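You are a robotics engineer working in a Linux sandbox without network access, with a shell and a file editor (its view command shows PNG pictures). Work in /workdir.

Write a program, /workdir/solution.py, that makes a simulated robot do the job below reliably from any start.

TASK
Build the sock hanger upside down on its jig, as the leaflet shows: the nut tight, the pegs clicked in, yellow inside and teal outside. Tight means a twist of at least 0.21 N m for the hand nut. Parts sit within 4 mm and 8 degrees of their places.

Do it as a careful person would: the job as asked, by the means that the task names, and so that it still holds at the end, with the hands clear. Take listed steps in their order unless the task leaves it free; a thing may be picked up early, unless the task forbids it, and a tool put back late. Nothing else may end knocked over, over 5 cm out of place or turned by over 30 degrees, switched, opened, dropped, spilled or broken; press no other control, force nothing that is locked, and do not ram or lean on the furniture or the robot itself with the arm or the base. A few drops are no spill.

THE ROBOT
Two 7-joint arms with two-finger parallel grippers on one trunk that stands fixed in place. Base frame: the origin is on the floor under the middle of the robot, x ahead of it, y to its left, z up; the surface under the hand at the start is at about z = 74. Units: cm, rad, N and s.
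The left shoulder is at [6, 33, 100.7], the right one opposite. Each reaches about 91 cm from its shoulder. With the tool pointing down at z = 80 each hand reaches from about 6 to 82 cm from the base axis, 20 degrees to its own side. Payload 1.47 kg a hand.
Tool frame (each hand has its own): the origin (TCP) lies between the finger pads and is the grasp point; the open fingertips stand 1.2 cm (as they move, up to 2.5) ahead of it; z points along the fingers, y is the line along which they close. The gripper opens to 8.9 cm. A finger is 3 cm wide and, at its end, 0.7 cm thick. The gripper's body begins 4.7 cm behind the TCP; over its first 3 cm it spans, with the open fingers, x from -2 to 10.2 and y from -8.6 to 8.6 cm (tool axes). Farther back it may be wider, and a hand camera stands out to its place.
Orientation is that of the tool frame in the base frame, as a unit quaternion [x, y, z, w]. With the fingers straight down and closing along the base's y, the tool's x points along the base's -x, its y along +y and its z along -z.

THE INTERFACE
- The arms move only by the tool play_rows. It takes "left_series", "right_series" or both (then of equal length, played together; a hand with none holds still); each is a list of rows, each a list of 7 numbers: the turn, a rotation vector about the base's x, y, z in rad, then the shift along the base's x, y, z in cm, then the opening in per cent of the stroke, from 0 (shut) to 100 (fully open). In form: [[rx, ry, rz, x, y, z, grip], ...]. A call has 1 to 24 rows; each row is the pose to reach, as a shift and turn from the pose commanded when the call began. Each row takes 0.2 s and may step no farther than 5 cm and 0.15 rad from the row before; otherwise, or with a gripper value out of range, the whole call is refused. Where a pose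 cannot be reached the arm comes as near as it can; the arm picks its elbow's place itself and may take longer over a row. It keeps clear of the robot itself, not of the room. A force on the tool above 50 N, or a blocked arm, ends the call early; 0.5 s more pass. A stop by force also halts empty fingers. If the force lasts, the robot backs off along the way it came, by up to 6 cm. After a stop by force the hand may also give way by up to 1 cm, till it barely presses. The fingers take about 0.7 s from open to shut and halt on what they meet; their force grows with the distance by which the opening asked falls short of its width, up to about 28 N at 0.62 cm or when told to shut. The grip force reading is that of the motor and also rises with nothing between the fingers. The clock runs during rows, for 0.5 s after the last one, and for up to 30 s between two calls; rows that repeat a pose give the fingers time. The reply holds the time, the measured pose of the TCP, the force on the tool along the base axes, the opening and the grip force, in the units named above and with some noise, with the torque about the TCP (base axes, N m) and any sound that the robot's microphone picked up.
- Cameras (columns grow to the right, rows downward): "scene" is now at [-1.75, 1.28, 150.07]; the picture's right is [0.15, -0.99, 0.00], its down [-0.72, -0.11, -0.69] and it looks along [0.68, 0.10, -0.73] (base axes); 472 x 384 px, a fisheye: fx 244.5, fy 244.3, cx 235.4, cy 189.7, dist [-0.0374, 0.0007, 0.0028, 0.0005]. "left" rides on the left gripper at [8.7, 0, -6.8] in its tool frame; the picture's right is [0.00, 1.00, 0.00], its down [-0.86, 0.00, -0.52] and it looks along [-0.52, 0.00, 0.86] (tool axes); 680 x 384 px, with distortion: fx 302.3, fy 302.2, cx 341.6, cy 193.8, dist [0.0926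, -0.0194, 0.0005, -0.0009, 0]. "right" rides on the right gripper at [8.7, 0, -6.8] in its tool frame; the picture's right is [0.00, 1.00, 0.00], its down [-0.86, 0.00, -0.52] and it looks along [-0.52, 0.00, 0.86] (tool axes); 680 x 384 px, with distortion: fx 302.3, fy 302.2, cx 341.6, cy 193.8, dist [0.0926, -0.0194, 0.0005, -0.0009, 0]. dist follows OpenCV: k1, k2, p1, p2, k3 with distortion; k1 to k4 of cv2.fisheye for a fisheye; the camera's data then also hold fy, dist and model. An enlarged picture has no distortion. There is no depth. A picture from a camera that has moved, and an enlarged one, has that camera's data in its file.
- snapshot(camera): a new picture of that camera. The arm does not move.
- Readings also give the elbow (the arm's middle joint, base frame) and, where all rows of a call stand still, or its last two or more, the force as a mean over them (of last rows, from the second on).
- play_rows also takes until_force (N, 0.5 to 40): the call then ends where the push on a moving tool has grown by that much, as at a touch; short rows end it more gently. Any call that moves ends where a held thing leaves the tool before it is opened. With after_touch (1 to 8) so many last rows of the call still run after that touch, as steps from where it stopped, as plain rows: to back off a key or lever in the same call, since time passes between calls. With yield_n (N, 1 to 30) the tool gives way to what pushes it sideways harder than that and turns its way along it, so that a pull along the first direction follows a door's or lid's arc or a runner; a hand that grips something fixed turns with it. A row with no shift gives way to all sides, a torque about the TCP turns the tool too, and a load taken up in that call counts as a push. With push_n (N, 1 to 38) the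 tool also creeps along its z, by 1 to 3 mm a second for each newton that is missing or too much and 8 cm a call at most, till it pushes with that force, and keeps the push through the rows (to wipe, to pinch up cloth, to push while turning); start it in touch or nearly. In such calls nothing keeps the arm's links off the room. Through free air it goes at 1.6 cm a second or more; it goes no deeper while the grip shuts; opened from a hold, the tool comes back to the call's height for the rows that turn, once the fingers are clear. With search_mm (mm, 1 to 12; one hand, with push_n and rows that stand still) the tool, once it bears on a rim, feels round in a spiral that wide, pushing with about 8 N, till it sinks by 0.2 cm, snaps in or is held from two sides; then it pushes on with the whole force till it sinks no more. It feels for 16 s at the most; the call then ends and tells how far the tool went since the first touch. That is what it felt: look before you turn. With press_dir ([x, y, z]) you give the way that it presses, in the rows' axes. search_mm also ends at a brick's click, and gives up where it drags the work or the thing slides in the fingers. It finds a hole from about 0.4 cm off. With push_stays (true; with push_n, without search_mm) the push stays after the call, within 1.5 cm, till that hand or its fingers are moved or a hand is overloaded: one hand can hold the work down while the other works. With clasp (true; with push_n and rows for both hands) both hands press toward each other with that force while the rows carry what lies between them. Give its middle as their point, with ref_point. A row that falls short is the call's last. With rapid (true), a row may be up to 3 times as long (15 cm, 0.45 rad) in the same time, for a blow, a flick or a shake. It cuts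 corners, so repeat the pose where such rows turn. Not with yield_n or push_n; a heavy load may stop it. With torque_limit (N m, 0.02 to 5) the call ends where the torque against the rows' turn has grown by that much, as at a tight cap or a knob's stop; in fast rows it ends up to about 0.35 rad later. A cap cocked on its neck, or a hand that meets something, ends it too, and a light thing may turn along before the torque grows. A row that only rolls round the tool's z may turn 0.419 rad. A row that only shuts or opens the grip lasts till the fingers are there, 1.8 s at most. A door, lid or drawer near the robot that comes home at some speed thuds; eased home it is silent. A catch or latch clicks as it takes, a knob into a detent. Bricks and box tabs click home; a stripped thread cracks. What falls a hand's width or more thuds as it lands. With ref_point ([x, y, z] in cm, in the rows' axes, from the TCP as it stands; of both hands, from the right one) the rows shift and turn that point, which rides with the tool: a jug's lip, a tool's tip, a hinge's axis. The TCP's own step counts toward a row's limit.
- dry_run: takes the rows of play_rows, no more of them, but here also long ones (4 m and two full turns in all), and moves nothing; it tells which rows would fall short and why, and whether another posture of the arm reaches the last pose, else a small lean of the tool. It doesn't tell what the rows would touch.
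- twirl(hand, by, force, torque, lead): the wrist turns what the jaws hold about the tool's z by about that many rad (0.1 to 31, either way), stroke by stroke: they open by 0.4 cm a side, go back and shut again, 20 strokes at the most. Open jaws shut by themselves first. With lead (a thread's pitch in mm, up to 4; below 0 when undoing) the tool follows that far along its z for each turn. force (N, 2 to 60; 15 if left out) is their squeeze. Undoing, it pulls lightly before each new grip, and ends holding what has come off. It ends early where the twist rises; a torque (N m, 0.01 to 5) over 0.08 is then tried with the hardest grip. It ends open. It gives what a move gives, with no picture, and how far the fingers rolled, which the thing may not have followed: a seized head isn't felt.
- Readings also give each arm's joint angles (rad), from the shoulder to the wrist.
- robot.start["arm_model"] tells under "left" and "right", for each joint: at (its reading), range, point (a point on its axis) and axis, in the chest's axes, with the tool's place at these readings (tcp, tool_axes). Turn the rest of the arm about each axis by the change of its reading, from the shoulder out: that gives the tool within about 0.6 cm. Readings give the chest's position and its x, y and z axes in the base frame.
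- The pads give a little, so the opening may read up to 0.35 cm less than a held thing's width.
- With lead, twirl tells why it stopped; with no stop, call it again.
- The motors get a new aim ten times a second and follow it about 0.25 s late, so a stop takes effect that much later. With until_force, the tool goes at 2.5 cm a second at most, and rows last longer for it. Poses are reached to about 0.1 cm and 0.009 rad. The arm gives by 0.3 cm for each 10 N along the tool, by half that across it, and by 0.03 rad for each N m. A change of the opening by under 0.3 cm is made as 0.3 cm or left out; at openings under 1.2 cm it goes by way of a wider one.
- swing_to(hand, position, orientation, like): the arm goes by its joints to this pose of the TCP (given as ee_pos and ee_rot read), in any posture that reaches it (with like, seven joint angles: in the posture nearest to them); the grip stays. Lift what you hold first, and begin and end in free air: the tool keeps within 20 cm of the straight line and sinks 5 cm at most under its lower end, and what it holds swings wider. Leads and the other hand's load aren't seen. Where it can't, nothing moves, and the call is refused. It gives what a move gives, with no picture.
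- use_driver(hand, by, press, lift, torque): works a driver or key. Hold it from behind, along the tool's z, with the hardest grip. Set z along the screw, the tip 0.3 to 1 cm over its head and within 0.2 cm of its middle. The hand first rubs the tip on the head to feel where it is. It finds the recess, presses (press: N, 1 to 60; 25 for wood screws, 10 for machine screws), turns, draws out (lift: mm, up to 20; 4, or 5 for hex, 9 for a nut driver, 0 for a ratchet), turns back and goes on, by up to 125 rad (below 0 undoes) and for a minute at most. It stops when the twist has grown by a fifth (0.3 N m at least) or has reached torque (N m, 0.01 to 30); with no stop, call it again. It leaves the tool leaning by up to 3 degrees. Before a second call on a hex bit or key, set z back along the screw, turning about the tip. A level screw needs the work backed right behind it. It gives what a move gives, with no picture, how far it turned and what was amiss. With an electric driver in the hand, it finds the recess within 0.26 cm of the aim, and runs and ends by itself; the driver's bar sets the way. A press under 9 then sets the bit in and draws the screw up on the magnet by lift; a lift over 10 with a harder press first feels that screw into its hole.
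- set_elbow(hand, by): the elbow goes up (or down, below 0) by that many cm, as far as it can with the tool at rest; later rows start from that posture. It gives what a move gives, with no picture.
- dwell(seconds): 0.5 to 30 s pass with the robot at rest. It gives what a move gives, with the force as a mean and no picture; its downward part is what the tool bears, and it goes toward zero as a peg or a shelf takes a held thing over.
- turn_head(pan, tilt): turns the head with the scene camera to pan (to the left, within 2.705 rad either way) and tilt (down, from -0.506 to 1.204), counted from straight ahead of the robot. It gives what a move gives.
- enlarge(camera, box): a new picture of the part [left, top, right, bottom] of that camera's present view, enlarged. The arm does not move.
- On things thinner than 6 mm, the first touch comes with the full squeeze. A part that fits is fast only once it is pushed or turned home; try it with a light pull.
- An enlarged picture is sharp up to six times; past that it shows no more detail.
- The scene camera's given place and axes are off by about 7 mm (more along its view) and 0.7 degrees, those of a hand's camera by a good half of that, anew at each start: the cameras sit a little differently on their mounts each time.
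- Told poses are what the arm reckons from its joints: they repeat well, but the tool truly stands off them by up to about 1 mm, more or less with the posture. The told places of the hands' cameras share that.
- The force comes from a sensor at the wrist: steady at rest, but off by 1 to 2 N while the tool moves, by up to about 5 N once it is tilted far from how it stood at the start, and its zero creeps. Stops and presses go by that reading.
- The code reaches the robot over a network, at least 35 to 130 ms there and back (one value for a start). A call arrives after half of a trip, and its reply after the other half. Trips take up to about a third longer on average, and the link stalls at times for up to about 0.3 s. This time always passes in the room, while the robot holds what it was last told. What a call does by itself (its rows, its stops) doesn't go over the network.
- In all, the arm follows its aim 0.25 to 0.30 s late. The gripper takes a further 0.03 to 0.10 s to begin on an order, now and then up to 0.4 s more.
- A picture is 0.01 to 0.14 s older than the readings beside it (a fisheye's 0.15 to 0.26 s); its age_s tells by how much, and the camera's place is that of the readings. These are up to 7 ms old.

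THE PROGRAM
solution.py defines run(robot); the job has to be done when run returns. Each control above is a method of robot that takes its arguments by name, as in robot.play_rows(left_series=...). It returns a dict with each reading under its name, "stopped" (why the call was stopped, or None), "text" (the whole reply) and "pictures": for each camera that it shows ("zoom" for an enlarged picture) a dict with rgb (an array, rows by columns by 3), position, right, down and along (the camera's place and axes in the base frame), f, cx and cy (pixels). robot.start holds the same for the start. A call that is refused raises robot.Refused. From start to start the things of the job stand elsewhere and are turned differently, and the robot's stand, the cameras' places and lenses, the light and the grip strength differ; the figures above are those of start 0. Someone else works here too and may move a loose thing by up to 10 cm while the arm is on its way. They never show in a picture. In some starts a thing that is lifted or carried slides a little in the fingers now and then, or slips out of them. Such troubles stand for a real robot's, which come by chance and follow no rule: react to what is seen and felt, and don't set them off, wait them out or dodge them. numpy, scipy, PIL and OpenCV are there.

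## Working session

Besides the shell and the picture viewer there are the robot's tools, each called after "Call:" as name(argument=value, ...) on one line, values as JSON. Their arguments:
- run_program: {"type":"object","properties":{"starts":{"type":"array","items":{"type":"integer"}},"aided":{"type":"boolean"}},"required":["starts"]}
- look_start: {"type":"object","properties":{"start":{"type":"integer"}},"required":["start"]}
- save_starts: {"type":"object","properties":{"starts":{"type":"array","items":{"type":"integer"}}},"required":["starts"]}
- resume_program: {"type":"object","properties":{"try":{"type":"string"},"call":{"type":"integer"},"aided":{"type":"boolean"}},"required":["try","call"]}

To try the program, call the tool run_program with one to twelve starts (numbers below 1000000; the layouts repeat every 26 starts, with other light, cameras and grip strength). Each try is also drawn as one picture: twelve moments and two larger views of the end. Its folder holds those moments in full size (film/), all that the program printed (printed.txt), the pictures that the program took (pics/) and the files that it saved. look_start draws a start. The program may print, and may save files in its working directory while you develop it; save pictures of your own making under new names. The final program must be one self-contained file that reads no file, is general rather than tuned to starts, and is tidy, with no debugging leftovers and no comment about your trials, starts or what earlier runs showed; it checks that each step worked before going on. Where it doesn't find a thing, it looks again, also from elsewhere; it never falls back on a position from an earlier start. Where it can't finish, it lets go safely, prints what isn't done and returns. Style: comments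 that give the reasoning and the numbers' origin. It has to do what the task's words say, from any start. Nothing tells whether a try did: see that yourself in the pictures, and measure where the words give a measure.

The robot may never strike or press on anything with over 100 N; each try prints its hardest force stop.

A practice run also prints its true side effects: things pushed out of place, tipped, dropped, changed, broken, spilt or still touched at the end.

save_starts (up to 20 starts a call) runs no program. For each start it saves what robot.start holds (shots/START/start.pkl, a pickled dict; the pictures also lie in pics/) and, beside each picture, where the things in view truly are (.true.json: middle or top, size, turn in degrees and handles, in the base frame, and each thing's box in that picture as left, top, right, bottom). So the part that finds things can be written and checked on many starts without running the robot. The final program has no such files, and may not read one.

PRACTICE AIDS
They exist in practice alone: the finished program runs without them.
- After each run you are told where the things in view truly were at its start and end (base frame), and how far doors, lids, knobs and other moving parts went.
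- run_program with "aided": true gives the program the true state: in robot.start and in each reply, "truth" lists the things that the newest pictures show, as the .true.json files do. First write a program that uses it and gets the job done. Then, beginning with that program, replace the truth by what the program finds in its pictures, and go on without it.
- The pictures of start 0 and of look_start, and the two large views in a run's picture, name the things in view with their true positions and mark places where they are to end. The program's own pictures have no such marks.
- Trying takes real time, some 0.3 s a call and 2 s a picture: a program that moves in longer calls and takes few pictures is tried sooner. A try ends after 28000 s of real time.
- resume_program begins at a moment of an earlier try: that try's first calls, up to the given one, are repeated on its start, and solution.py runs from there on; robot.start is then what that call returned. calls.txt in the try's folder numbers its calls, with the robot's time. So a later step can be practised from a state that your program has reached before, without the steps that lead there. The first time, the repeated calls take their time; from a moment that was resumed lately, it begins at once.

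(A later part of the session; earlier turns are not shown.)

```bash
cd /workdir && cat src/i_job.py
```

```text
# ---------------------------------------------------------------- the job
TIGHT, TIGHT_ENOUGH = 0.29, 0.25                     # N m; 0.21 is asked for, and the reading scatters by about 0.02
THREAD_PITCH, NUT_RUN = 0.2, 37.7                    # the nut runs down 1.2 cm of thread, six turns
CLICK_LIMIT = 46                                     # N; push fits take up to 45, and at 50 the arm stops and backs off
TRIES, TROUBLES = 60, 12                             # parts taken and troubles met before the job is given up
# Where to look for parts, from the jig's middle: on both sides, behind it, before it, and farther out.
LOOKOUTS = [(3, 28), (3, -28), (20, 0), (-17, 0), (21, 27), (21, -27), (-10, 44), (-10, -44), (12, 48), (12, -48), (36, 34), (36, -34), (0, 0)]
LOOKOUTS += [tuple(far * ray[:2]) for far, count in ((19, 8), (9, 3), (36, 10)) for ray in spokes(count) if far * ray[0] > -22]      # once more, from elsewhere


class Job:
    def __init__(self, robot):
        self.robot = robot
        self.hands = [Hand(robot, 'right'), Hand(robot, 'left')]
        self.bench = None
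        self.shunned = []                            # tool poses at which a grasp has failed

    def other(self, hand):
        return next(other for other in self.hands if other is not hand)

    # ---- getting about
    def park(self, hand, solids=()):
        """Takes a hand out to its own side, above everything, clear of the other hand and of the head's view."""
        if hand.parked:
            return
        pose = hand.pose_at([33, hand.sign * 1.0, 105, 0, 0, np.clip(hand.standing()[5], 1.2, 5.0)])
        try:
            hand.travel(pose, [*(self.bench.solids() if self.bench else []), *solids])
        except Trouble:
            if distance(hand.pose, pose) > 12:       # an ill posture falls short even here, and is mended by the swing
                raise
        hand.parked = True
        if hand.flipped or abs(hand.joints[2]) > 0.7 or not near(hand.pose, pose, 1, 0.1):
            hand.unwind(pose)

    def go(self, hand, pose):
        self.park(self.other(hand))
        if hand.flipped or hand.wound_up and not hand.kind:
            self.park(hand)
        hand.parked = False
        hand.travel(pose, self.bench.solids())

    def reaches(self, hand, pose):
        """Goes to a pose for which others could stand in, and tells whether that worked."""
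        try:
            self.go(hand, pose)
        except Trouble as trouble:
            print('No picture from there:', trouble)
            return False
        return True

    def look_at(self, points, far=34):
        """A picture of these points, with what it shows taken in; None if no hand gets there."""
        hand, pose = vantage(self.bench, self.hands, points, far)
        if hand is None:
            return None
        hand.opening = 3.0
        if not self.reaches(hand, pose):
            return None
        view = hand.look()
        self.bench.scan(view)
        return view

    def look_round(self, point):
        return self.look_at(np.r_[point[:2], TABLE] + np.vstack([radius * spokes(8) for radius in (3, 7, 11)]))

    def search(self, found):
        """Follows the traces of what is missing, and looks at one stretch of the table after another, till found() holds."""
        bench, visited = self.bench, []
        lookouts = [bench.jig[:2, 3] + offset for offset in LOOKOUTS]
        while not found() and lookouts:
            point = bench.traces.pop()[:2] if bench.traces else lookouts.pop(0)
            if all(np.linalg.norm(point - other) > 3 for other in visited):
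                visited.append(point)
                self.look_round(point)
        return bool(found())

    def inspect(self):
        """Looks over the hanger from above, and closer where that leaves a doubt; frees the seats that plainly have no part."""
        bench = self.bench
        doubts = [(kind, k) for kind in (PEGS.values() if bench.filled[DISC] else [BAR]) for k in sorted(bench.filled[kind])]
        points, far = carry(bench.jig, 14 * spokes(12)), 40
        for _ in range(5):
            view = self.look_at(points, far)
            if view:
                bench.follow_hub(view)
                doubts = [doubt for doubt in doubts if not bench.confirm(view, *doubt)]
            print(' inspect', view is not None, [(kind.name, k) for kind, k in doubts], round(np.degrees(heading(bench.hub)), 1), np.degrees(bench.swing).round(1))  # DEBUG
            if not doubts:
                return
            doubts = doubts[1:] + doubts[:1]
            points, far = carry(bench.seat(*doubts[0]), doubts[0][0].face), 26

    # ---- the first look
    def survey(self):
        for hand in self.hands:
            self.park(hand)
        self.bench = bench = Bench(*self.spot_jig())
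        views = []
        for hand in self.hands:
            views += [self.measure_jig(hand), self.look_round(bench.jig[:2, 3] + [3, 28 * hand.sign])]
        leaflet, shares = fit([view.behind([carry(bench.jig, barrel(JIG_RADIUS + 0.5, -JIG_THICK, 0, 48))]) for view in views if view],
                              leaflet_edges, bench.leaflet, [1.0, 1.0, 0, 0, 0, 0.04], (2.0, 0.8, 0.3))
        print('leaflet', (inverse(bench.leaflet) @ leaflet)[:2, 3].round(2), leaflet[:2, 3].round(1), round(np.degrees(heading(leaflet)), 1), shares.round(2))  # DEBUG
        if shares.max() > 0.5:
            bench.leaflet = leaflet
        if not self.search(lambda: not bench.rack_lost):
            raise Trouble('the rack of pegs is nowhere to be seen')

    def spot_jig(self):
        """The hub and the leaflet as the head's camera sees them, with the head turned elsewhere if need be."""
        for aim in (None, (0.0, 0.8), (0.45, 0.8), (-0.45, 0.8), (0.0, 1.05), (0.0, 0.6)):
            if aim:
                self.robot.turn_head(pan=aim[0], tilt=aim[1])
            view = View(self.robot.snapshot(camera='scene')['pictures']['scene'])
            centre = spot_hub(view)
            leaflet = None if centre is None else spot_leaflet(view, centre)
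            if leaflet is not None:
                return centre, leaflet
        raise Trouble('the jig and the leaflet are nowhere to be seen')

    def measure_jig(self, hand):
        """Looks down on the hub, with the bright plate behind the fingers: for this hand's camera, the jig's place and the pins."""
        bench = self.bench
        reach, bearing, z = hand.coordinates(bench.jig)[:3]
        hand.opening = STROKE
        for spin in sorted((1.0, 2.0, 3.1, 4.2, 5.2), key=lambda spin: abs(spin - hand.standing()[5])):
            poses = [hand.pose_at([reach, bearing, z, lean * np.sin(bearing), -lean * np.cos(bearing), spin]) @ shift(z=-back)
                     for lean in (0, 0.15, 0.3, 0.45, 0.6) for back in (11, 15)]
            free = [pose for pose in poses if hand.slack(pose) > 1 and hand.room(pose[None], STROKE, bench.solids())[0] > 3]
            view = hand.calibrate() if free and self.reaches(hand, free[0]) else None
            if view is None:
                continue
            jig, shares = fit([view], rims, bench.jig, [2, 2, 0.15, 0, 0, 0], (2.0, 0.8, 0.3, 0.12))
            print('jig', hand.side, jig[:3, 3].round(2), shares.round(2))  # DEBUG
            if shares.min() > 0.4:
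                hand.correct_height(view, jig[2, 3] - JIG_TOP)
                centre = np.r_[jig[:2, 3], JIG_TOP]
                bench.leaflet = shift(*centre - bench.jig[:3, 3]) @ bench.leaflet        # the head's camera errs alike for both
                bench.jig = shift(*centre)
                bench.hub = bench.jig @ turn(z=hub_heading(view, centre))
                print('heading', round(np.degrees(heading(bench.hub)), 1), (inverse(CAMERA_MOUNT) @ hand.mount)[:3, 3].round(2))  # DEBUG
                return view
        raise Trouble(f'the {hand.side} hand gets no clear view of the hub')

    # ---- taking a part
    def plan(self, kind):
        """Parts on the jig go first, since they are in the way. Where no grasp fits, a closer look may show room, or a drag make it."""
        bench = self.bench
        for attempt in range(6):
            if not self.search(lambda: bench.supply(kind)):
                raise Stuck(f'no {kind.name} is to be seen')
            parts = [part for part in bench.supply(kind) if part.middle[2] > JIG_TOP and attempt < 4] or bench.supply(kind)
            plan = plan_next(bench, self.hands, parts, self.shunned)
            if plan:
                return plan
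            part = parts[attempt // 2 % len(parts)]
            way = self.drag(part) if attempt and part in bench.loose else 0
            self.look_at(carry(part.pose, kind.face) + way, 22)
        raise Stuck(f'no {kind.name} can be reached')

    def drag(self, part):
        """Draws a part into the open with the shut fingertips, whose pads grip better than the table; gives the way."""
        plan = plan_drag(self.bench, self.hands, part)
        if plan is None:
            return 0
        hand, tool, way = plan
        print('drag', part.kind.name, hand.side, part.middle.round(1), way.round(1), 'lean %.2f' % np.arccos(-tool[2, 2].clip(-1, 1)))  # DEBUG
        hand.opening = 0
        self.go(hand, tool @ shift(z=-APPROACH))
        hand.move(tool @ shift(z=-1.5), step=1.0)
        hand.feel(tool, 2, step=0.4) or hand.feel(shift(z=-0.7) @ tool, 2, step=0.25)
        hand.move(shift(*way) @ hand.pose, step=0.5, push_n=2.5, press_dir=[0, 0, -1])
        hand.move(shift(z=3) @ hand.pose)
        self.bench.take(part)
        self.bench.traces.append(part.middle + way)
        return way

    def approach(self, kind):
        """Brings a hand to just before a part and gives the plan; the last look is from there, since a part may be moved."""
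        bench, looked = self.bench, None
        for looks in itertools.count():
            plan = self.plan(kind)
            hand, ready = plan.hand, plan.grasp.tool @ shift(z=-APPROACH)
            if hand is looked and near(hand.pose, ready, 1.6, 0.2) and not hand.parked:
                return plan
            hand.opening = plan.grasp.opening
            self.go(hand, ready)
            if looks == 5:
                return plan                          # the views disagree, so the fingers have to tell
            bench.scan(hand.look())
            looked = hand
            if all(np.linalg.norm(other.middle - plan.part.middle) > 2 for other in bench.supply(kind)):
                bench.traces.append(plan.part.middle)

    def pick(self, kind):
        """Takes a part of this kind; gives the hand, and where the part is to go."""
        bench, plan = self.bench, self.approach(kind)
        hand, part, grasp = plan[:3]
        ready = grasp.tool @ shift(z=-APPROACH)
        print('pick', kind.name, hand.side, part.middle.round(2), round(np.degrees(heading(part.pose)), 1), 'lean %.2f open %.1f cost %.1f' % (np.arccos(-grasp.tool[2, 2].clip(-1, 1)), grasp.opening, grasp.cost), 'seat', plan.target.seat, 't', hand.reply['t'])  # DEBUG
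        self.shunned.append(grasp.tool)
        if abs(hand.opening - grasp.opening) > 0.05 or not near(hand.pose, ready, 0.25, 0.03):
            hand.opening = grasp.opening
            hand.move(ready, step=1.0)
        fault = self.seize(hand, plan)
        if fault:
            if hand.holds(grasp.width):
                hand.feel(grasp.tool, 5)
            hand.take_up(None)
            hand.grip(grasp.opening)
            hand.move(ready, rest=1)
            bench.scan(hand.look())
            bench.traces.append(part.middle)
            raise Trouble(f'the {kind.name} was not taken: {fault}')
        self.shunned.pop()
        bench.take(part)
        return hand, plan.target

    @staticmethod
    def seize(hand, plan):
        """Goes down on the part, closes the fingers and draws it out; gives what went wrong, if anything."""
        grasp = plan.grasp
        if hand.feel(grasp.tool, 6):
            if distance(hand.pose, grasp.tool) > 0.35:
                return 'the fingers met something on their way'
            hand.move(shift(z=0.2) @ hand.pose)      # a fingertip has grazed the table
        hand.grip(0)
        if not hand.holds(grasp.width):
            return f'the fingers closed to {hand.width:.1f} cm'
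        hand.take_up(plan.part.kind, grasp.held, grasp.width)
        for pose in plan.way_out:
            if hand.move(pose, step=0.6, until_force=8):
                return 'it is caught' if hand.holds(grasp.width) else 'it slipped out of the fingers'
        return None

    # ---- putting it on
    def put(self, hand, target):
        """Brings what the hand holds over its place, aims by the camera, and sets it there."""
        bench, kind = self.bench, hand.kind
        for _ in range(5):
            if target is None:
                raise Trouble(f'there is no place for the {kind.name} as it lies in the fingers')
            if not near(hand.pose, shift(z=HOVER[kind]) @ target.pose @ inverse(hand.held), 2.5, 0.25):
                self.go(hand, shift(z=HOVER[kind] + 3) @ target.pose @ inverse(hand.held))
            stopped = hand.move(shift(z=HOVER[kind]) @ target.pose @ inverse(hand.held), step=0.75, rest=1, until_force=8)
            if not hand.holds(hand.span):
                raise Trouble(f'the {kind.name} slipped out of the fingers')
            if stopped:
                raise Trouble(f'the {kind.name} met something over its place')
            view = hand.look()
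            self.measure_hold(hand, view)
            view = view.behind(kind.at(view.tool @ hand.held))
            if target.seat is not None:
                spin = inverse(bench.seat(kind, target.seat)) @ target.pose
                hand.correct_height(view, bench.follow_hub(view))
                target = target._replace(pose=bench.seat(kind, target.seat) @ spin)
            if plan_put(bench, hand, kind, hand.held, [target]) is None:
                goals = seats(bench, kind, hand.shoulder)
                target = plan_put(bench, hand, kind, hand.held, goals + rests(bench, kind), leads_on(bench, self.hands, kind, TIERS[0], lambda part: goals))
                continue
            place = self.aim_at_socket(view, kind, target) if kind in PEGS.values() and target.seat is not None else target.pose
            goal = place @ inverse(hand.held)
            print(' aim', (shift(z=HOVER[kind]) @ goal - hand.pose)[:3, 3].round(2), turn_between(hand.pose, goal).round(3), 'hub', bench.hub[:2, 3].round(2), round(np.degrees(heading(bench.hub)), 1), 'sag %.2f' % hand.sag)  # DEBUG
            if not near(hand.pose, shift(z=HOVER[kind]) @ goal, 1.0, 0.1):
                continue
            if self.set_down(hand, goal, target):
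                return target
            hand.move(shift(z=HOVER[kind]) @ goal, step=0.6)
        raise Trouble(f'the {kind.name} does not go on')

    def measure_hold(self, hand, view):
        """How the part lies in the fingers: the pads fix it sideways, but it may slide and turn between them.
< truncated lines 276-287 >
...ads) @ pose @ inverse(expected) @ pads  # DEBUG
            print(' hold2', change[:3, 3].round(2), turn_between(np.eye(4), change).round(3), shares.round(2))  # DEBUG
        if shares[0] > 0.4:
            hand.take_up(kind, inverse(view.tool) @ pose, hand.span)

    def aim_at_socket(self, view, kind, target):
        """The peg's place by the socket's own ring and its bar's edges; a bar has a degree of play between the ribs."""
        bar, ring = self.bench.seat(BAR, target.seat), RINGS[kind.tint]
        view = view.behind(self.bench.hanger_pieces(DISC, NUT, *PEGS.values()))

        def edges(view, pose):
            outline = BAR.outline(view, pose)
            return [ring, outline.only(abs(outline.points[:, 0] - SOCKET[kind.tint]) < 3)]

        pose, shares = fit([view], edges, bar, [0.2, 0.3, 0, 0, 0, 0.01], (0.4, 0.2, 0.1), bar @ shift(SOCKET[kind.tint]))
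        print(' socket', (inverse(target.pose) @ pose @ inverse(bar) @ target.pose)[:3, 3].round(2), shares.round(2))  # DEBUG
        if shares.max() < 0.4 and view.shows(carry(bar, ring.points)).mean() > 0.5:
            raise Trouble('the socket is not where it should be')
        return pose @ inverse(bar) @ target.pose if shares.max() > 0.4 else target.pose

    def set_down(self, hand, goal, target):
        """Lowers the held part till the tool is at the goal; tells whether it got there."""
        kind, seated = hand.kind, target.seat is not None
        # How far over its place the part can first touch: a bar the pin's top, the disc and the nut the stud's, a peg the hole's rim.
        free = {BAR: PIN_HEIGHT * seated, DISC: (STUD_HEIGHT - BAR_HEIGHT) * seated,
                NUT: (STUD_HEIGHT - BAR_HEIGHT - DISC_HEIGHT) * seated}.get(kind, PEG_PLUG * (target.pose[2, 2] > 0.9))
        hand.move(shift(z=max(free, 0.7) + 0.5) @ goal, step=1.0)
        zero, hand.clicked = hand.force, False
        hand.feel(shift(z=-0.15 if free else -0.6) @ goal, 3, step=0.25)

        def above():
            return hand.pose[2, 3] - goal[2, 3]

        print(' down %.2f' % above(), hand.force, hand.reply.get('heard'))  # DEBUG
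        if not hand.holds(hand.span) or above() > max(free, 0.7) + 0.4:
            return False
        if seated and kind in PEGS.values():
            return self.click_in(hand, goal, zero)
        if seated and kind is NUT:
            return above() < free - 0.2              # it sinks 0.4 cm over the stud's tip before the thread takes it
        if above() > 0.25 and free:
            hand.play([hand.pose] * 2, push_n=6, search_mm=4, press_dir=[0, 0, -1])
            print(' search %.2f' % above(), hand.reply.get(f'the {hand.side} tool went since the first touch'), (hand.reply['stopped'] or '')[28:90])  # DEBUG
        return (above() < 0.25 or not free) and hand.holds(hand.span)

    def click_in(self, hand, goal, zero):
        """Presses a peg that touches its socket home; if it does not click, it is left free of the socket.

        Under a firm push the plug sinks 0.2 to 0.4 cm before the catch holds it up, and on the socket's rim it does not
        sink at all; only a plug that has entered gets the full push.
        """
        aside = np.zeros(2)

        def above():
            return hand.pose[2, 3] - goal[2, 3]

        entered = max(above() - 0.12, 0.47)

        def push_to(force):
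            """Arm and pads give by 0.3 to 0.5 cm for 10 N and creep sideways; each step aims anew, and yields to a side load."""
            clicked = hand.clicked
            for _ in range(10):
                load = hand.force - zero
                if abs(force - load[2]) < 2.5 or hand.clicked != clicked or above() < -1.2 and force > load[2]:
                    break
                aside[:] = np.clip(aside + 0.012 * load[:2], -0.25, 0.25)
                depth = np.clip((0.05 if force < 30 else 0.032) * (force - load[2]), -1.0, 0.7 if load[2] < 5 else 0.45)
                hand.play([shift(*aside, above() - depth * part) @ goal for part in (0.5, 1, 1, 1)])
                print('  push %.2f' % above(), (hand.force - zero).round(1), (hand.pose - goal)[:2, 3].round(2), hand.reply.get('heard') or '', hand.reply['stopped'] or '')  # DEBUG

        for searched in (False, True):
            if searched:
                hand.play([hand.pose] * 2, push_n=10, search_mm=3, press_dir=[0, 0, -1])
                print(' search %.2f' % above(), hand.force, hand.reply.get(f'the {hand.side} tool went since the first touch'), (hand.reply['stopped'] or '')[28:90])  # DEBUG
                aside[:] = (hand.pose - goal)[:2, 3] / 2
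            for force in (19, CLICK_LIMIT):
                if not hand.clicked and (force < CLICK_LIMIT or above() < entered):
                    push_to(force)
            push_to(3)
            if hand.clicked:
                return True
        # A plug that sticks in the socket would lift the whole hanger out of the jig, so the way up is felt.
        push_to(0)
        if hand.feel(shift(*aside, PEG_PLUG + 0.7) @ goal, 2, step=0.25):
            hand.feel(shift(*aside, 0) @ goal, 3, step=0.25)
            self.release(hand)
            raise DeadEnd('a peg sticks in its socket without a click')
        return False

    def release(self, hand):
        if not hand.opening:
            hand.grip(release_opening(hand.pose, hand.span))
        hand.take_up(None)
        if tips_over(hand.pose):
            hand.move(hand.pose @ shift(z=-3), step=1.0)
        hand.move(shift(z=6) @ hand.pose, step=1.5, rest=1)

    def place(self, hand, target):
        """Puts what the hand holds on its seat, or on a resting place, and checks that it is there."""
        bench, kind = self.bench, hand.kind
        target = self.put(hand, target)
        if kind is NUT and target.seat is not None:
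            self.screw_on(hand)
        self.release(hand)
        view = hand.look()
        if target.seat is None:
            bench.lay(Part(kind, target.pose))
            bench.traces.append(target.pose[:3, 3])
            bench.scan(view)
            return
        bench.filled[kind].add(target.seat)
        hand.correct_height(view, bench.follow_hub(view))
        print(' after', looks_like(view, kind, bench.seat(kind, target.seat)), bench.hub[:2, 3].round(2), round(np.degrees(heading(bench.hub)), 1), 'sag %.2f' % hand.sag, 'swing', np.degrees(bench.swing).round(1))  # DEBUG
        if not looks_like(view, kind, bench.seat(kind, target.seat)):
            view = self.look_at(carry(bench.seat(kind, target.seat), kind.face), 26)
            if view:
                bench.follow_hub(view)
                bench.confirm(view, kind, target.seat)
        if target.seat not in bench.filled[kind]:
            raise Trouble(f'the {kind.name} did not stay on')

    def tidy(self):
        """After a trouble: lays down a part that is still held, to be taken anew, and notes where one was lost."""
        bench = self.bench
        for hand in self.hands:
            for _ in range(3):
                if hand.kind and hand.holds(hand.span):
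                    with contextlib.suppress(Trouble):
                        hand.feel(shift(z=3) @ hand.pose, 5)
                        targets = rests(bench, hand.kind) + clearings(bench, hand.kind, hand.pose @ hand.held)
                        self.place(hand, plan_put(bench, hand, hand.kind, hand.held, targets))
            if hand.kind:
                bench.traces.append((hand.pose @ hand.held)[:3, 3])
                with contextlib.suppress(Trouble):
                    if hand.holds(hand.span):        # no place would do, so it goes down on whatever is beneath
                        hand.feel(shift(z=TABLE - hand.pose[2, 3]) @ hand.pose, 3)
                        self.release(hand)
                hand.take_up(None)

    # ---- the nut
    def steady(self, hand):
        """The hub would spin with the nut, so this hand holds the end of a bar, leaning out of the turning hand's way."""
        bench, centre = self.bench, self.bench.jig[:3, 3]
        turning = [Drum(centre, 12, JIG_TOP + 10.3, JIG_TOP + 45), Drum(centre, 7.5, JIG_TOP + 3.3, JIG_TOP + 10.3)]
        ways = []
        for bar in bench.fitted(BAR):
            grasp = grasps(bar, 2.6)
            slack = np.minimum(hand.slack(grasp.tool), hand.slack(grasp.tool @ shift(z=-APPROACH)))
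            side = unit(bar.middle - centre) @ unit(hand.shoulder - self.other(hand).shoulder)
            ways += [(grasp.cost[k] - 2 * side, bar, grasp.tool[k]) for k in np.flatnonzero((slack > 2) & (abs(grasp.opening - 2.9) < 0.01))]
        for _, bar, tool in sorted(ways, key=lambda way: way[0]):
            path = tool @ shifts(np.linspace(-APPROACH, 0, 3)[:, None] * UP)
            if hand.room(path, 2.9, bench.solids(but=bar)).min() > 0 and hand.room(path, 2.9, turning).min() > 0.5:
                hand.opening, hand.parked = 2.9, False
                hand.travel(path[0], bench.solids() + turning)
                blocked = hand.feel(tool, 5)
                if not blocked:
                    hand.grip(0)
                if blocked or not hand.holds(BAR_WIDTH):
                    hand.grip(2.9)
                    hand.move(path[0])
                    raise Trouble('the hanger could not be held')
                return path[0], turning
        raise Trouble('no bar can be held')

    def screw_on(self, hand):
        """Screws the nut tight while the other hand holds the hanger."""
        other = self.other(hand)
        back, turning = self.steady(other)
        try:
            self.tighten(hand)
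        finally:
            other.grip(2.9)
            other.move(back)
            self.park(other, turning)

    def tighten(self, hand):
        """Runs the nut down stroke by stroke, following the thread, and tightens it by the wrist's torque reading."""
        axis = shift(*(hand.pose @ hand.held)[:2, 3], hand.pose[2, 3])
        first, last = 5.4, 0.9                       # the spins between which the last joint turns freely

        def roll(to, step, lead, **options):
            """Rolls the tool to a spin, going down by lead for each turn; gives how far it turned."""
            start = hand.posture(hand.pose)[1]
            angles = np.linspace(0, start - to, int(np.ceil(abs(start - to) / step)) + 1)[1:]
            hand.play([hand.pose @ shift(z=lead * angle / (2 * np.pi)) @ turn(z=angle) for angle in angles], **options)
            angle = start - hand.posture(hand.pose)[1]
            axis[2, 3] -= lead * angle / (2 * np.pi)
            return angle

        def regrip(spin):
            """Takes the nut anew at this spin, upright over the stud; gives the torque's zero."""
            hand.grip(NUT_WIDTH + 1.0)
            roll(spin, 0.39, 0)
            hand.move(axis @ turn(z=heading(hand.pose @ FINGERS_DOWN)) @ FINGERS_DOWN)
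            zero = hand.twist
            hand.grip(0)
            if not hand.holds(NUT_WIDTH - 0.1):
                raise Trouble('the nut is not on the stud')
            return zero

        def twist_to(torque):
            """The seated nut takes about 1.5 N m for each rad, but the pads may roll over a lobe before they bite again.

            Gives the highest twist; gives up if the nut turns on without that rise.
            """
            zero, peak = regrip(first), 0.0
            for step in range(40):
                hand.play([hand.pose @ turn(z=np.clip((torque + 0.02 - peak) / 1.5, 0.035, 0.08))] * 3)
                peak = max(peak, hand.twist - zero)
                print(' twist', hand.twist - zero, zero, round(hand.posture(hand.pose)[1], 3), hand.reply.get('heard'))  # DEBUG
                if peak >= torque or step > 4 and peak < 0.06:
                    break
            return peak

        turned = 0.0
        for _ in range(20):
            # A stop takes effect 0.3 s late, so the last turns are slow.
            regrip(first)
            turned += roll(last, 0.39 if turned < NUT_RUN - 11 else 0.14, THREAD_PITCH, torque_limit=0.08)
            print(' stroke %.1f z %.2f' % (turned, hand.pose[2, 3]), hand.force, hand.reply[hand.side + '_ft_torque'], hand.width, round(hand.joints[6], 2), (hand.reply['stopped'] or '')[28:70])  # DEBUG
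            seated = turned > NUT_RUN - 8
            twist = twist_to(TIGHT if seated else 0.15) if hand.reply['stopped'] else 0.0
            if seated and twist >= TIGHT_ENOUGH:
                hand.grip(NUT_WIDTH + 1.2)
                return
            if not seated and twist >= 0.15:
                break
        # It binds before it is down, or never comes down: it goes off again, to be set on anew.
        turned = min(turned, NUT_RUN) + 2 * np.pi
        while turned > 0:
            regrip(last)
            turned += min(roll(first, 0.39, THREAD_PITCH * (turned > 2 * np.pi)), -1.0)
        if hand.feel(shift(z=HOVER[NUT]) @ hand.pose, 2):
            self.release(hand)
            raise DeadEnd('the nut is stuck on the stud')
        raise Trouble('the nut did not run down the thread')

    # ---- the whole
    def assemble(self):
        """Fits part after part in the leaflet's order; a part may go by a resting place, and a few tries may fail."""
        bench, order, troubles = self.bench, list(NEEDED), 0
        for _ in range(TRIES):
            kind = next((kind for kind in order if bench.lacking(kind)), None)
            if kind is None:
                return
            try:
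                self.place(*self.pick(kind))
                if not bench.lacking(kind) and NEEDED[kind] > 1:
                    self.inspect()
            except Trouble as trouble:
                troubles += 1
                if isinstance(trouble, Stuck) and kind is PEGS['yellow'] is not order[-1]:
                    order[-2:] = order[:-3:-1]       # the teal pegs in the rack may be what hides it or is in the way
                elif isinstance(trouble, DeadEnd) or troubles > TROUBLES:
                    raise
                print('Trouble:', trouble)
                self.tidy()
                self.inspect()
                if not isinstance(trouble, Stuck):
                    self.search(lambda: len(bench.supply(kind)) >= bench.lacking(kind))
        raise DeadEnd('it took too many tries')

    def build(self):
        try:
            self.survey()
            self.assemble()
            print('The sock hanger is built.')
        except Exception as trouble:                 # whatever it is, the hands still have to let go and draw back
            print(__import__('traceback').format_exc()[-900:])  # DEBUG
            self.tidy()
            lacking = {kind.name: self.bench.lacking(kind) if self.bench else count for kind, count in NEEDED.items()}
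            print(f'Not finished: {trouble}. Still to be fitted:', ', '.join(f'{count} x {name}' for name, count in lacking.items() if count))
        for hand in self.hands:
            with contextlib.suppress(Trouble):
                self.park(hand)


def run(robot):
    Job(robot).build()
```

```bash
cd /workdir && sed -n 272,292p src/i_job.py; cat src/b_view.py src/d_parts.py
```

```text
        raise Trouble(f'the {kind.name} does not go on')

    def measure_hold(self, hand, view):
        """How the part lies in the fingers: the pads fix it sideways, but it may slide and turn between them.

        Only a bar is long enough to show a millimetre of depth or a degree of tilt, so for the other parts
        those are taken to be as they were picked, unless they have plainly changed.
        """
        kind, pads, spans = hand.kind, view.tool @ shift(z=tip_ahead(hand.width) - 0.6), (0.6, 0.25, 0.1)
        expected = view.tool @ hand.held
        pose, shares = fit([view], kind.edges, expected, [0.4, 0.03, 0.25, 0.015, 0.08, 0.015], spans, pads)
        change = inverse(pads) @ pose @ inverse(expected) @ pads
        print(' hold', change[:3, 3].round(2), turn_between(np.eye(4), change).round(3), shares.round(2), looks_like(view, kind, pose), hand.width)  # DEBUG
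        if kind is not BAR and abs(change[2, 3]) < 0.2 and abs(change[0, 2]) < 0.05:
            pose, shares = fit([view], kind.edges, expected, [0.3, 0.03, 0.04, 0.01, 0.01, 0.01], spans, pads)
            change = inverse(pads) @ pose @ inverse(expected) @ pads  # DEBUG
            print(' hold2', change[:3, 3].round(2), turn_between(np.eye(4), change).round(3), shares.round(2))  # DEBUG
        if shares[0] > 0.4:
            hand.take_up(kind, inverse(view.tool) @ pose, hand.span)

    def aim_at_socket(self, view, kind, target):
# ---------------------------------------------------------------- pictures
class View:
    """A picture and the camera that took it; a hand's picture also keeps the tool's pose."""

    def __init__(self, picture, tool=None, mount=None, opening=STROKE):
        self.rgb = np.asarray(picture['rgb'], np.float32)
        self.logs = np.moveaxis(np.log(self.rgb + 10), -1, 0).copy()
        self.channels = {}
        self.focal = np.array([picture['f'], picture.get('fy', picture['f'])], float)
        self.centre = np.array([picture['cx'], picture['cy']], float)
        self.fisheye = picture.get('model') == 'fisheye'
        self.dist = np.array(picture.get('dist', np.zeros(5)), float)
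        self.pose = np.eye(4)
        self.pose[:3, :3] = Rotation.from_matrix(np.column_stack([picture[k] for k in ('right', 'down', 'along')])).as_matrix()
        self.pose[:3, 3] = picture['position']
        self.tool, self.hidden = None, np.zeros(self.rgb.shape[:2], np.float32)
        if tool is not None:
            # The camera's axes are told to more digits than the tool's, and they ride with it.
            self.tool = self.pose @ inverse(CAMERA_MOUNT)
            self.tool[:3, 3] = tool[:3, 3]
            self.pose = self.tool @ mount
            self.hidden = self.cover([carry(self.tool, piece) for piece in finger_pieces(opening)])

    @property
    def eye(self):
        return self.pose[:3, 3]

    def project(self, points, camera=None):
        """Pixels of points; far outside the picture for what lies behind or beside the lens."""
        camera = self.pose if camera is None else camera
        local = (np.asarray(points, float) - camera[:3, 3]) @ camera[:3, :3]
        flat = local[..., :2] / np.maximum(local[..., 2:], 1e-3)
        square = np.maximum((flat ** 2).sum(-1, keepdims=True), 1e-12)
        if self.fisheye:
            angle = np.arctan(np.sqrt(square))
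            bent = flat * angle * np.polyval([*self.dist[::-1], 1.0], angle ** 2) / np.sqrt(square)
        else:
            k1, k2, p1, p2, k3 = self.dist
            square = np.minimum(square, 3.0)         # the lens polynomial folds back beyond the picture's corners
            x, y = flat[..., :1], flat[..., 1:]
            bent = flat * (1 + k1 * square + k2 * square ** 2 + k3 * square ** 3) + np.concatenate(
                [2 * p1 * x * y + p2 * (square + 2 * x * x), p1 * (square + 2 * y * y) + 2 * p2 * x * y], -1)
        return np.where(local[..., 2:] > 0.1, bent * self.focal + self.centre, -1e4)

    def inside(self, pixels, border=1.0):
        height, width = self.rgb.shape[:2]
        return ((pixels >= border) & (pixels <= [width - 1 - border, height - 1 - border])).all(-1)

    def shows(self, points):
        """Which points are in the picture and not hidden."""
        pixels = self.project(points)
        return self.inside(pixels, 2) & (self.sample(self.hidden, pixels) == 0)

    def cover(self, pieces):
        """A mask of the picture: 1 where these convex pieces lie, each given by its corners."""
        mask = np.zeros(self.rgb.shape[:2], np.float32)
        for piece in pieces:
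            # Lines between all corners are drawn in short steps, since the lens bends them and some pass behind it.
            pairs = piece[np.array(list(itertools.combinations(range(len(piece)), 2)))] if len(piece) <= 8 else piece[:, None]
            points = np.linspace(pairs[:, 0], pairs[:, -1], 25 if len(piece) <= 8 else 1).reshape(-1, 3)
            pixels = self.project(points[(points - self.eye) @ self.pose[:3, 2] > 1.0])
            if len(pixels) > 2:
                cv2.fillConvexPoly(mask, cv2.convexHull(np.clip(pixels, -2e4, 2e4).round().astype(np.int32)), 1.0)
        return mask

    def behind(self, pieces, border=2):
        """The same picture, with what lies behind these pieces counted as hidden, as what is behind the fingers is."""
        view = copy.copy(self)
        view.hidden = np.maximum(self.hidden, cv2.dilate(self.cover(pieces), np.ones((2 * border + 1,) * 2)))
        return view

    def tint(self, name):
        """From 0 to 1, how much each pixel has this colour; by ratios to green, which shade leaves alone.

        Glare draws every colour toward grey, so the borders lie close to those of the wood and the table.
        """
        red, green, blue = self.logs
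        warm, cool = red - green, blue - green
        margins = {'blue': lambda: np.minimum(cool - 0.2, cool - warm - 0.45) / 0.15,
                   'red': lambda: (warm + 0.75 * cool - 0.3) / 0.2,
                   'yellow': lambda: (-cool - 1.3 * abs(warm - 0.05) - 0.6) / 0.2,
                   'teal': lambda: np.minimum(-warm - 0.42, 0.18 - cool) / 0.2,
                   'wood': lambda: np.minimum(np.minimum(warm - 0.04, 0.7 - warm) / 0.06, np.minimum(-cool - 0.2, cool + 1.1) / 0.1),
                   'table': lambda: np.minimum(np.minimum(-warm - 0.04, warm + 0.5) / 0.08, (0.15 - cool) / 0.1)}
        if name not in self.channels:
            self.channels[name] = np.clip(0.5 + margins[name](), 0, 1)
        return self.channels[name]

    def mixed(self, mix):
        if mix not in self.channels:
            self.channels[mix] = self.rgb @ np.float32(mix)
        return self.channels[mix]

    @staticmethod
    def sample(channel, pixels):
        return map_coordinates(channel, [pixels[..., 1], pixels[..., 0]], order=1, mode='constant')

    def read(self, channel, points):
        return self.sample(channel, self.project(points))

    def plan(self, channel, points):
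        """A channel laid out on a level grid of points, and where the picture shows them."""
        pixels = self.project(points).astype(np.float32)
        shown = self.inside(pixels) & (cv2.remap(self.hidden, pixels, None, cv2.INTER_LINEAR) == 0)
        return cv2.remap(channel, pixels, None, cv2.INTER_LINEAR), shown


class Edge:
    """Sample points on an edge of a part; going outward over it, the given mix of red, green and blue rises."""

    def __init__(self, points, along, outward, mix):
        self.points = np.asarray(points, float)
        self.along = np.broadcast_to(along, self.points.shape)
        self.outward = np.broadcast_to(outward, self.points.shape)
        self.mix = tuple(mix)

    @classmethod
    def circle(cls, centre, radius, mix, count=48):
        rays = spokes(count)
        return cls(np.asarray(centre) + radius * rays, np.cross(UP, rays), rays, mix)

    @classmethod
    def straight(cls, start, end, outward, mix, spacing=0.2):
        return cls(line(start, end, spacing), unit(np.subtract(end, start, dtype=float)), outward, mix)

    def only(self, keep):
        return Edge(self.points[keep], self.along[keep], self.outward[keep], self.mix)

    def moved(self, pose):
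        return Edge(carry(pose, self.points), self.along @ pose[:3, :3].T, self.outward @ pose[:3, :3].T, self.mix)

    def find(self, view, pose, span, least=12.0):
        """Searches across the edge, span cm either way, for a step of at least so many grey levels.

        Gives the model points that have one, the pixels where it is, the normals there, and cm per pixel.
        """
        points = carry(pose, self.points)
        pixels = view.project(points)
        along = unit(view.project(carry(pose, self.points + 0.02 * self.along)) - pixels)
        normals = along[:, ::-1] * [1, -1]
        outward = view.project(carry(pose, self.points + 0.02 * self.outward)) - pixels
        normals = normals * np.sign((outward * normals).sum(1))[:, None]
        scale = np.linalg.norm(points - view.eye, axis=1) / view.focal[0]
        reach = max(3.0, span / np.median(scale)) if len(scale) else 3.0
        steps = np.arange(-reach - 2, reach + 2.01, 0.5)
        track = pixels[:, None] + normals[:, None] * steps[:, None]
        profile = view.sample(view.mixed(self.mix), np.clip(track, 0, np.array(view.rgb.shape[1::-1]) - 1))
        slope = 8 * gaussian_filter1d(profile, 2.0, axis=1, order=1)          # about the height of a sharp step
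        best = slope.argmax(1)
        rows, peak = np.arange(len(best)), np.clip(best, 1, len(steps) - 2)
        before, top, after = slope[rows, peak - 1], slope[rows, peak], slope[rows, peak + 1]
        offset = steps[peak] + 0.25 * (before - after) / np.minimum(before - 2 * top + after, -1e-6)
        found = pixels + normals * offset[:, None]
        good = view.shows(points) & view.inside(found, 2) & (top > least) & (abs(offset) < reach + 1)
        return self.points[good], found[good], normals[good], scale[good]


def solve(misses, values, spread, noise):
    """Robust Gauss-Newton. spread is each unknown's prior about zero; misses much larger than noise count for little."""
    values, count = np.array(values, float), len(spread)
    for _ in range(6):
        miss = misses(values)
        slopes = np.column_stack([(misses(values + 1e-4 * np.eye(count)[k]) - miss) / 1e-4 for k in range(count)])
        weights = 1 / (noise ** 2 + miss ** 2) / 6    # neighbouring samples share their errors, so six count as one
        prior = np.diag(1 / np.square(spread))
        values -= np.linalg.solve(slopes.T @ (slopes * weights[:, None]) + prior, slopes.T @ (weights * miss) + prior @ values)
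    return values


def fit(views, edges, pose, spread, spans, frame=None):
    """Moves a thing's pose till its edges lie on those in the pictures; edges(view, pose) lists what a view can show.

    spread is the shift and turn to be expected in the given frame, by default along the base's axes at the pose.
    Gives the pose, and for each kind of edge that is in view the share of its samples that lie on a step.
    """
    frame = shift(*pose[:3, 3]) if frame is None else frame
    local, six = inverse(frame) @ pose, np.zeros(6)
    for span in spans:
        seen, place = [], frame @ nudge(six) @ local
        for view in views:
            for index, edge in enumerate(edges(view, place)):
                seen.append((view, index, view.shows(carry(place, edge.points)).sum(), *edge.find(view, place, span)))
        if sum(len(item[3]) for item in seen) < 10:
            return pose, np.zeros(1)

        def misses(values):
            moved = frame @ nudge(values) @ local
            return [((view.project(carry(moved, points)) - found) * normals).sum(1) * scale
                    for view, _, _, points, found, normals, scale in seen]

        six = solve(lambda values: np.concatenate(misses(values)), six, np.maximum(spread, 1e-5), span / 4)
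    kinds = [item[1] for item in seen]
    wanted = np.bincount(kinds, [item[2] for item in seen])
    met = np.bincount(kinds, [(abs(miss) < max(span, 0.12)).sum() for miss in misses(six)])
    return frame @ nudge(six) @ local, (met / np.maximum(wanted, 1))[wanted >= min(8, wanted.max())]


# ---------------------------------------------------------------- the loose parts
def barrel(radius, low, high, count=24):
    return np.vstack([radius * spokes(count) + z * UP for z in (low, high)])


def rounded_box(low, high, cut):
    corners, middle = grid(*zip(low, high)), np.add(low, high) / 2
    return np.vstack([corners - cut * np.sign(corners - middle) * (1 - axis) for axis in np.eye(3)])


def prism(*corners):
    """A piece of a peg, from its outline in x and z."""
    return np.array([(x, y, z) for x, z in corners for y in (-PEG_THICK / 2, PEG_THICK / 2)])


class Kind:
    """A part's shape and looks.

    pieces are convex, each given by its corners. Going outward over the part's outline the mix of red, green and blue
    rises. face is points that show its colour from any side. circles are the edges of holes and rings in its upper face.
    pinches are the ways to take it, each as the point between the pads, the line along which they close, the width,
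    how far the tips reach below it, and a cost. lies are the turns in which it rests on a table.
    """

    def __init__(self, name, tint, mix, pieces, face, circles=(), pinches=(), lies=(np.eye(4),), spacing=0.2):
        self.name, self.tint, self.mix, self.pieces, self.face = name, tint, mix, pieces, face
        self.circles, self.pinches, self.lies, self.spacing = list(circles), pinches, lies, spacing
        self.corners = np.vstack(pieces)
        self.low, self.high = self.corners.min(0), self.corners.max(0)
        self.middle = (self.low + self.high) / 2
        spine = np.eye(3)[np.argmax(self.high - self.low)] * np.max(self.high - self.low) / 2
        self.spine = line(self.middle - 0.9 * spine, self.middle + 0.9 * spine, 0.6)
        self.skin = np.vstack([self.corners, self.spine])

    def at(self, pose):
        return [carry(pose, piece) for piece in self.pieces]

    def outline(self, view, pose):
        eye = carry(inverse(pose), [view.eye])[0]
        axes = pose[:3, :3].T @ view.pose[:3, :3]
        points, along, inner = [], [], []
        for piece in self.pieces:
            local = (piece - eye) @ axes
            hull = piece[cv2.convexHull((local[:, :2] / np.maximum(local[:, 2:], 0.1)).astype(np.float32), returnPoints=False)[:, 0]]
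            sides = np.roll(hull, -1, 0) - hull
            reach = np.r_[0, np.cumsum(np.linalg.norm(sides, axis=1))]
            marks = np.arange(self.spacing / 2, reach[-1], self.spacing)
            which = np.searchsorted(reach, marks) - 1
            along.append(unit(sides[which]))
            points.append(hull[which] + along[-1] * (marks - reach[which])[:, None])
            inner.append(points[-1] - piece.mean(0))
        points, along, inner = np.vstack(points), np.vstack(along), np.vstack(inner)
        outward = unit(np.cross(along, points - eye))
        outward *= np.sign((outward * inner).sum(1))[:, None]
        beyond = points + outward * 2.5 * np.linalg.norm(points - eye, axis=1)[:, None] / view.focal[0]
        return Edge(points, along, outward, self.mix).only(view.read(view.cover(self.at(pose)), carry(pose, beyond)) < 0.5)

    def edges(self, view, pose):
        facing = unit(view.eye - carry(pose, [self.middle])[0]) @ pose[:3, 2] > 0.3
        return [self.outline(view, pose)] + (self.circles if facing else [])

    def nearest_lie(self, pose):
        return max(self.lies, key=lambda lie: lie[2, :3] @ pose[2, :3])

    def resting(self, point, turned, level):
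        """The pose, turned so, with its middle over the point and its lowest corner on the level."""
        pose = turned @ shift(*-self.middle)
        return shift(point[0], point[1], level - carry(pose, self.corners)[:, 2].min()) @ pose


X, Y = np.eye(3)[:2]
RINGS = {'yellow': Edge.circle((SOCKET['yellow'], 0, 0), RING_RADIUS, (0, 0, 1), 24),
         'teal': Edge.circle((SOCKET['teal'], 0, 0), RING_RADIUS, (1, 0, 0), 24)}
# A bar is best held just outside the hub's ribs: near the hole, so that a push on the pin has little leverage on the grip.
BAR = Kind('bar', None, (-0.7, 0, -0.7), [rounded_box((BAR_FROM, -BAR_WIDTH / 2, -BAR_HEIGHT), (BAR_TO, BAR_WIDTH / 2, 0), 0.12)],
           line(X, 11 * X), [Edge.circle((0, 0, 0), PIN_HOLE_RADIUS, (1, 0, 0), 24), *RINGS.values()],
           [((x, 0, -BAR_HEIGHT / 2), axis, width, 0.4, 0.12 * abs(x - 4.5))
            for x in np.arange(0.5, 13) for axis, width in ((Y, BAR_WIDTH), (UP, BAR_HEIGHT))],
           [turn(x=quarter * np.pi / 2) for quarter in range(4)], spacing=0.5)
DISC = Kind('disc', 'blue', (0.7, 0, -0.7),
            [barrel(DISC_RADIUS, -DISC_HEIGHT, DISC_PLATE - DISC_HEIGHT, 48), barrel(BOSS_RADIUS, -DISC_HEIGHT, 0)],
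            barrel(3.6, -1.3, -1.2, 12), [Edge.circle((0, 0, 0), DISC_BORE, (0, 0, 1), 24)],
            [((0, 0, -0.7), axis, 2 * BOSS_RADIUS, 0.3, 0) for axis in spokes(24)[:12]], spacing=0.4)
NUT = Kind('nut', 'red', (-0.7, 0.7, 0), [barrel(NUT_RADIUS, -NUT_HEIGHT, 0)],
           barrel(1.1, -0.7, 0, 12), [Edge.circle((0, 0, 0), NUT_BORE, (1, 0, 0), 24)],
           [((0, 0, -NUT_HEIGHT / 2), axis, NUT_WIDTH, 0.4, 0) for axis in spokes(24)[:12]])
# Plug, collar, rod, the two levers, and the jaws with their nearly parallel waist.
PEG_PIECES = [barrel(0.275, 0, PEG_PLUG, 12), barrel(0.55, PEG_PLUG, 1.3, 16), barrel(0.18, 1.3, 4.4, 8),
              *[prism((side * 0.92, 1.78), (side * 0.7, 1.75), (side * 0.28, 4.45), (side * 0.61, 4.45)) for side in (-1, 1)],
              prism((-0.61, 4.4), (-0.57, 6.0), (-0.3, PEG_HEIGHT), (0.3, PEG_HEIGHT), (0.57, 6.0), (0.61, 4.4))]
PEG_PINCHES = [((0, 0, 5.6), Y, PEG_THICK, 1.0, 0), ((0, 0, 4.9), Y, PEG_THICK, 1.0, 1.5), ((0, 0, 5.6), X, 1.2, 1.0, 6),
               ((0, 0, 3.0), Y, PEG_THICK, 1.0, 7), ((0, 0, 1.8), X, 1.84, 1.0, 8)]         # by the levers only to fetch a fallen one
PEG_LIES = [turn(x=side * np.pi / 2) for side in (-1, 1)] + [turn(y=side * (np.pi / 2 + 0.08)) for side in (-1, 1)]     # flat, and on a lever
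PEGS = {tint: Kind(tint + ' peg', tint, mix, PEG_PIECES, line(2.2 * UP, 6.8 * UP, 0.3), (), PEG_PINCHES, PEG_LIES)
        for tint, mix in (('yellow', (-0.4, 0, 1)), ('teal', (1, -0.6, 0)))}
# The rack's frame: origin in the middle of its board, at the height of the pegs' tips.
BOARD = Kind('rack', 'wood', (-2.0, 2.0, 0), [grid([-0.5, 0.5], [-0.5, 0.5], [0, 1]) * RACK_SIZE + (TABLE - PEG_IN_RACK) * UP], None, spacing=0.5)


class Part:
    """A part and where it is; range is how far the camera was that saw it there."""

    def __init__(self, kind, pose, range=0.0):
        self.kind, self.pose, self.range = kind, pose, range

    @property
    def middle(self):
        return carry(self.pose, [self.kind.middle])[0]

    @property
    def upright(self):
        return self.pose[2, 2] > 0.9

    def pieces(self):
        return self.kind.at(self.pose)

    def solids(self):
        if self.kind in (DISC, NUT) and self.upright:
            return [Drum(piece.mean(0), np.ptp(piece[:, 0]) / 2, piece[:, 2].min(), piece[:, 2].max()) for piece in self.pieces()]
        return [Box(self.pose, self.kind.low, self.kind.high)]
```

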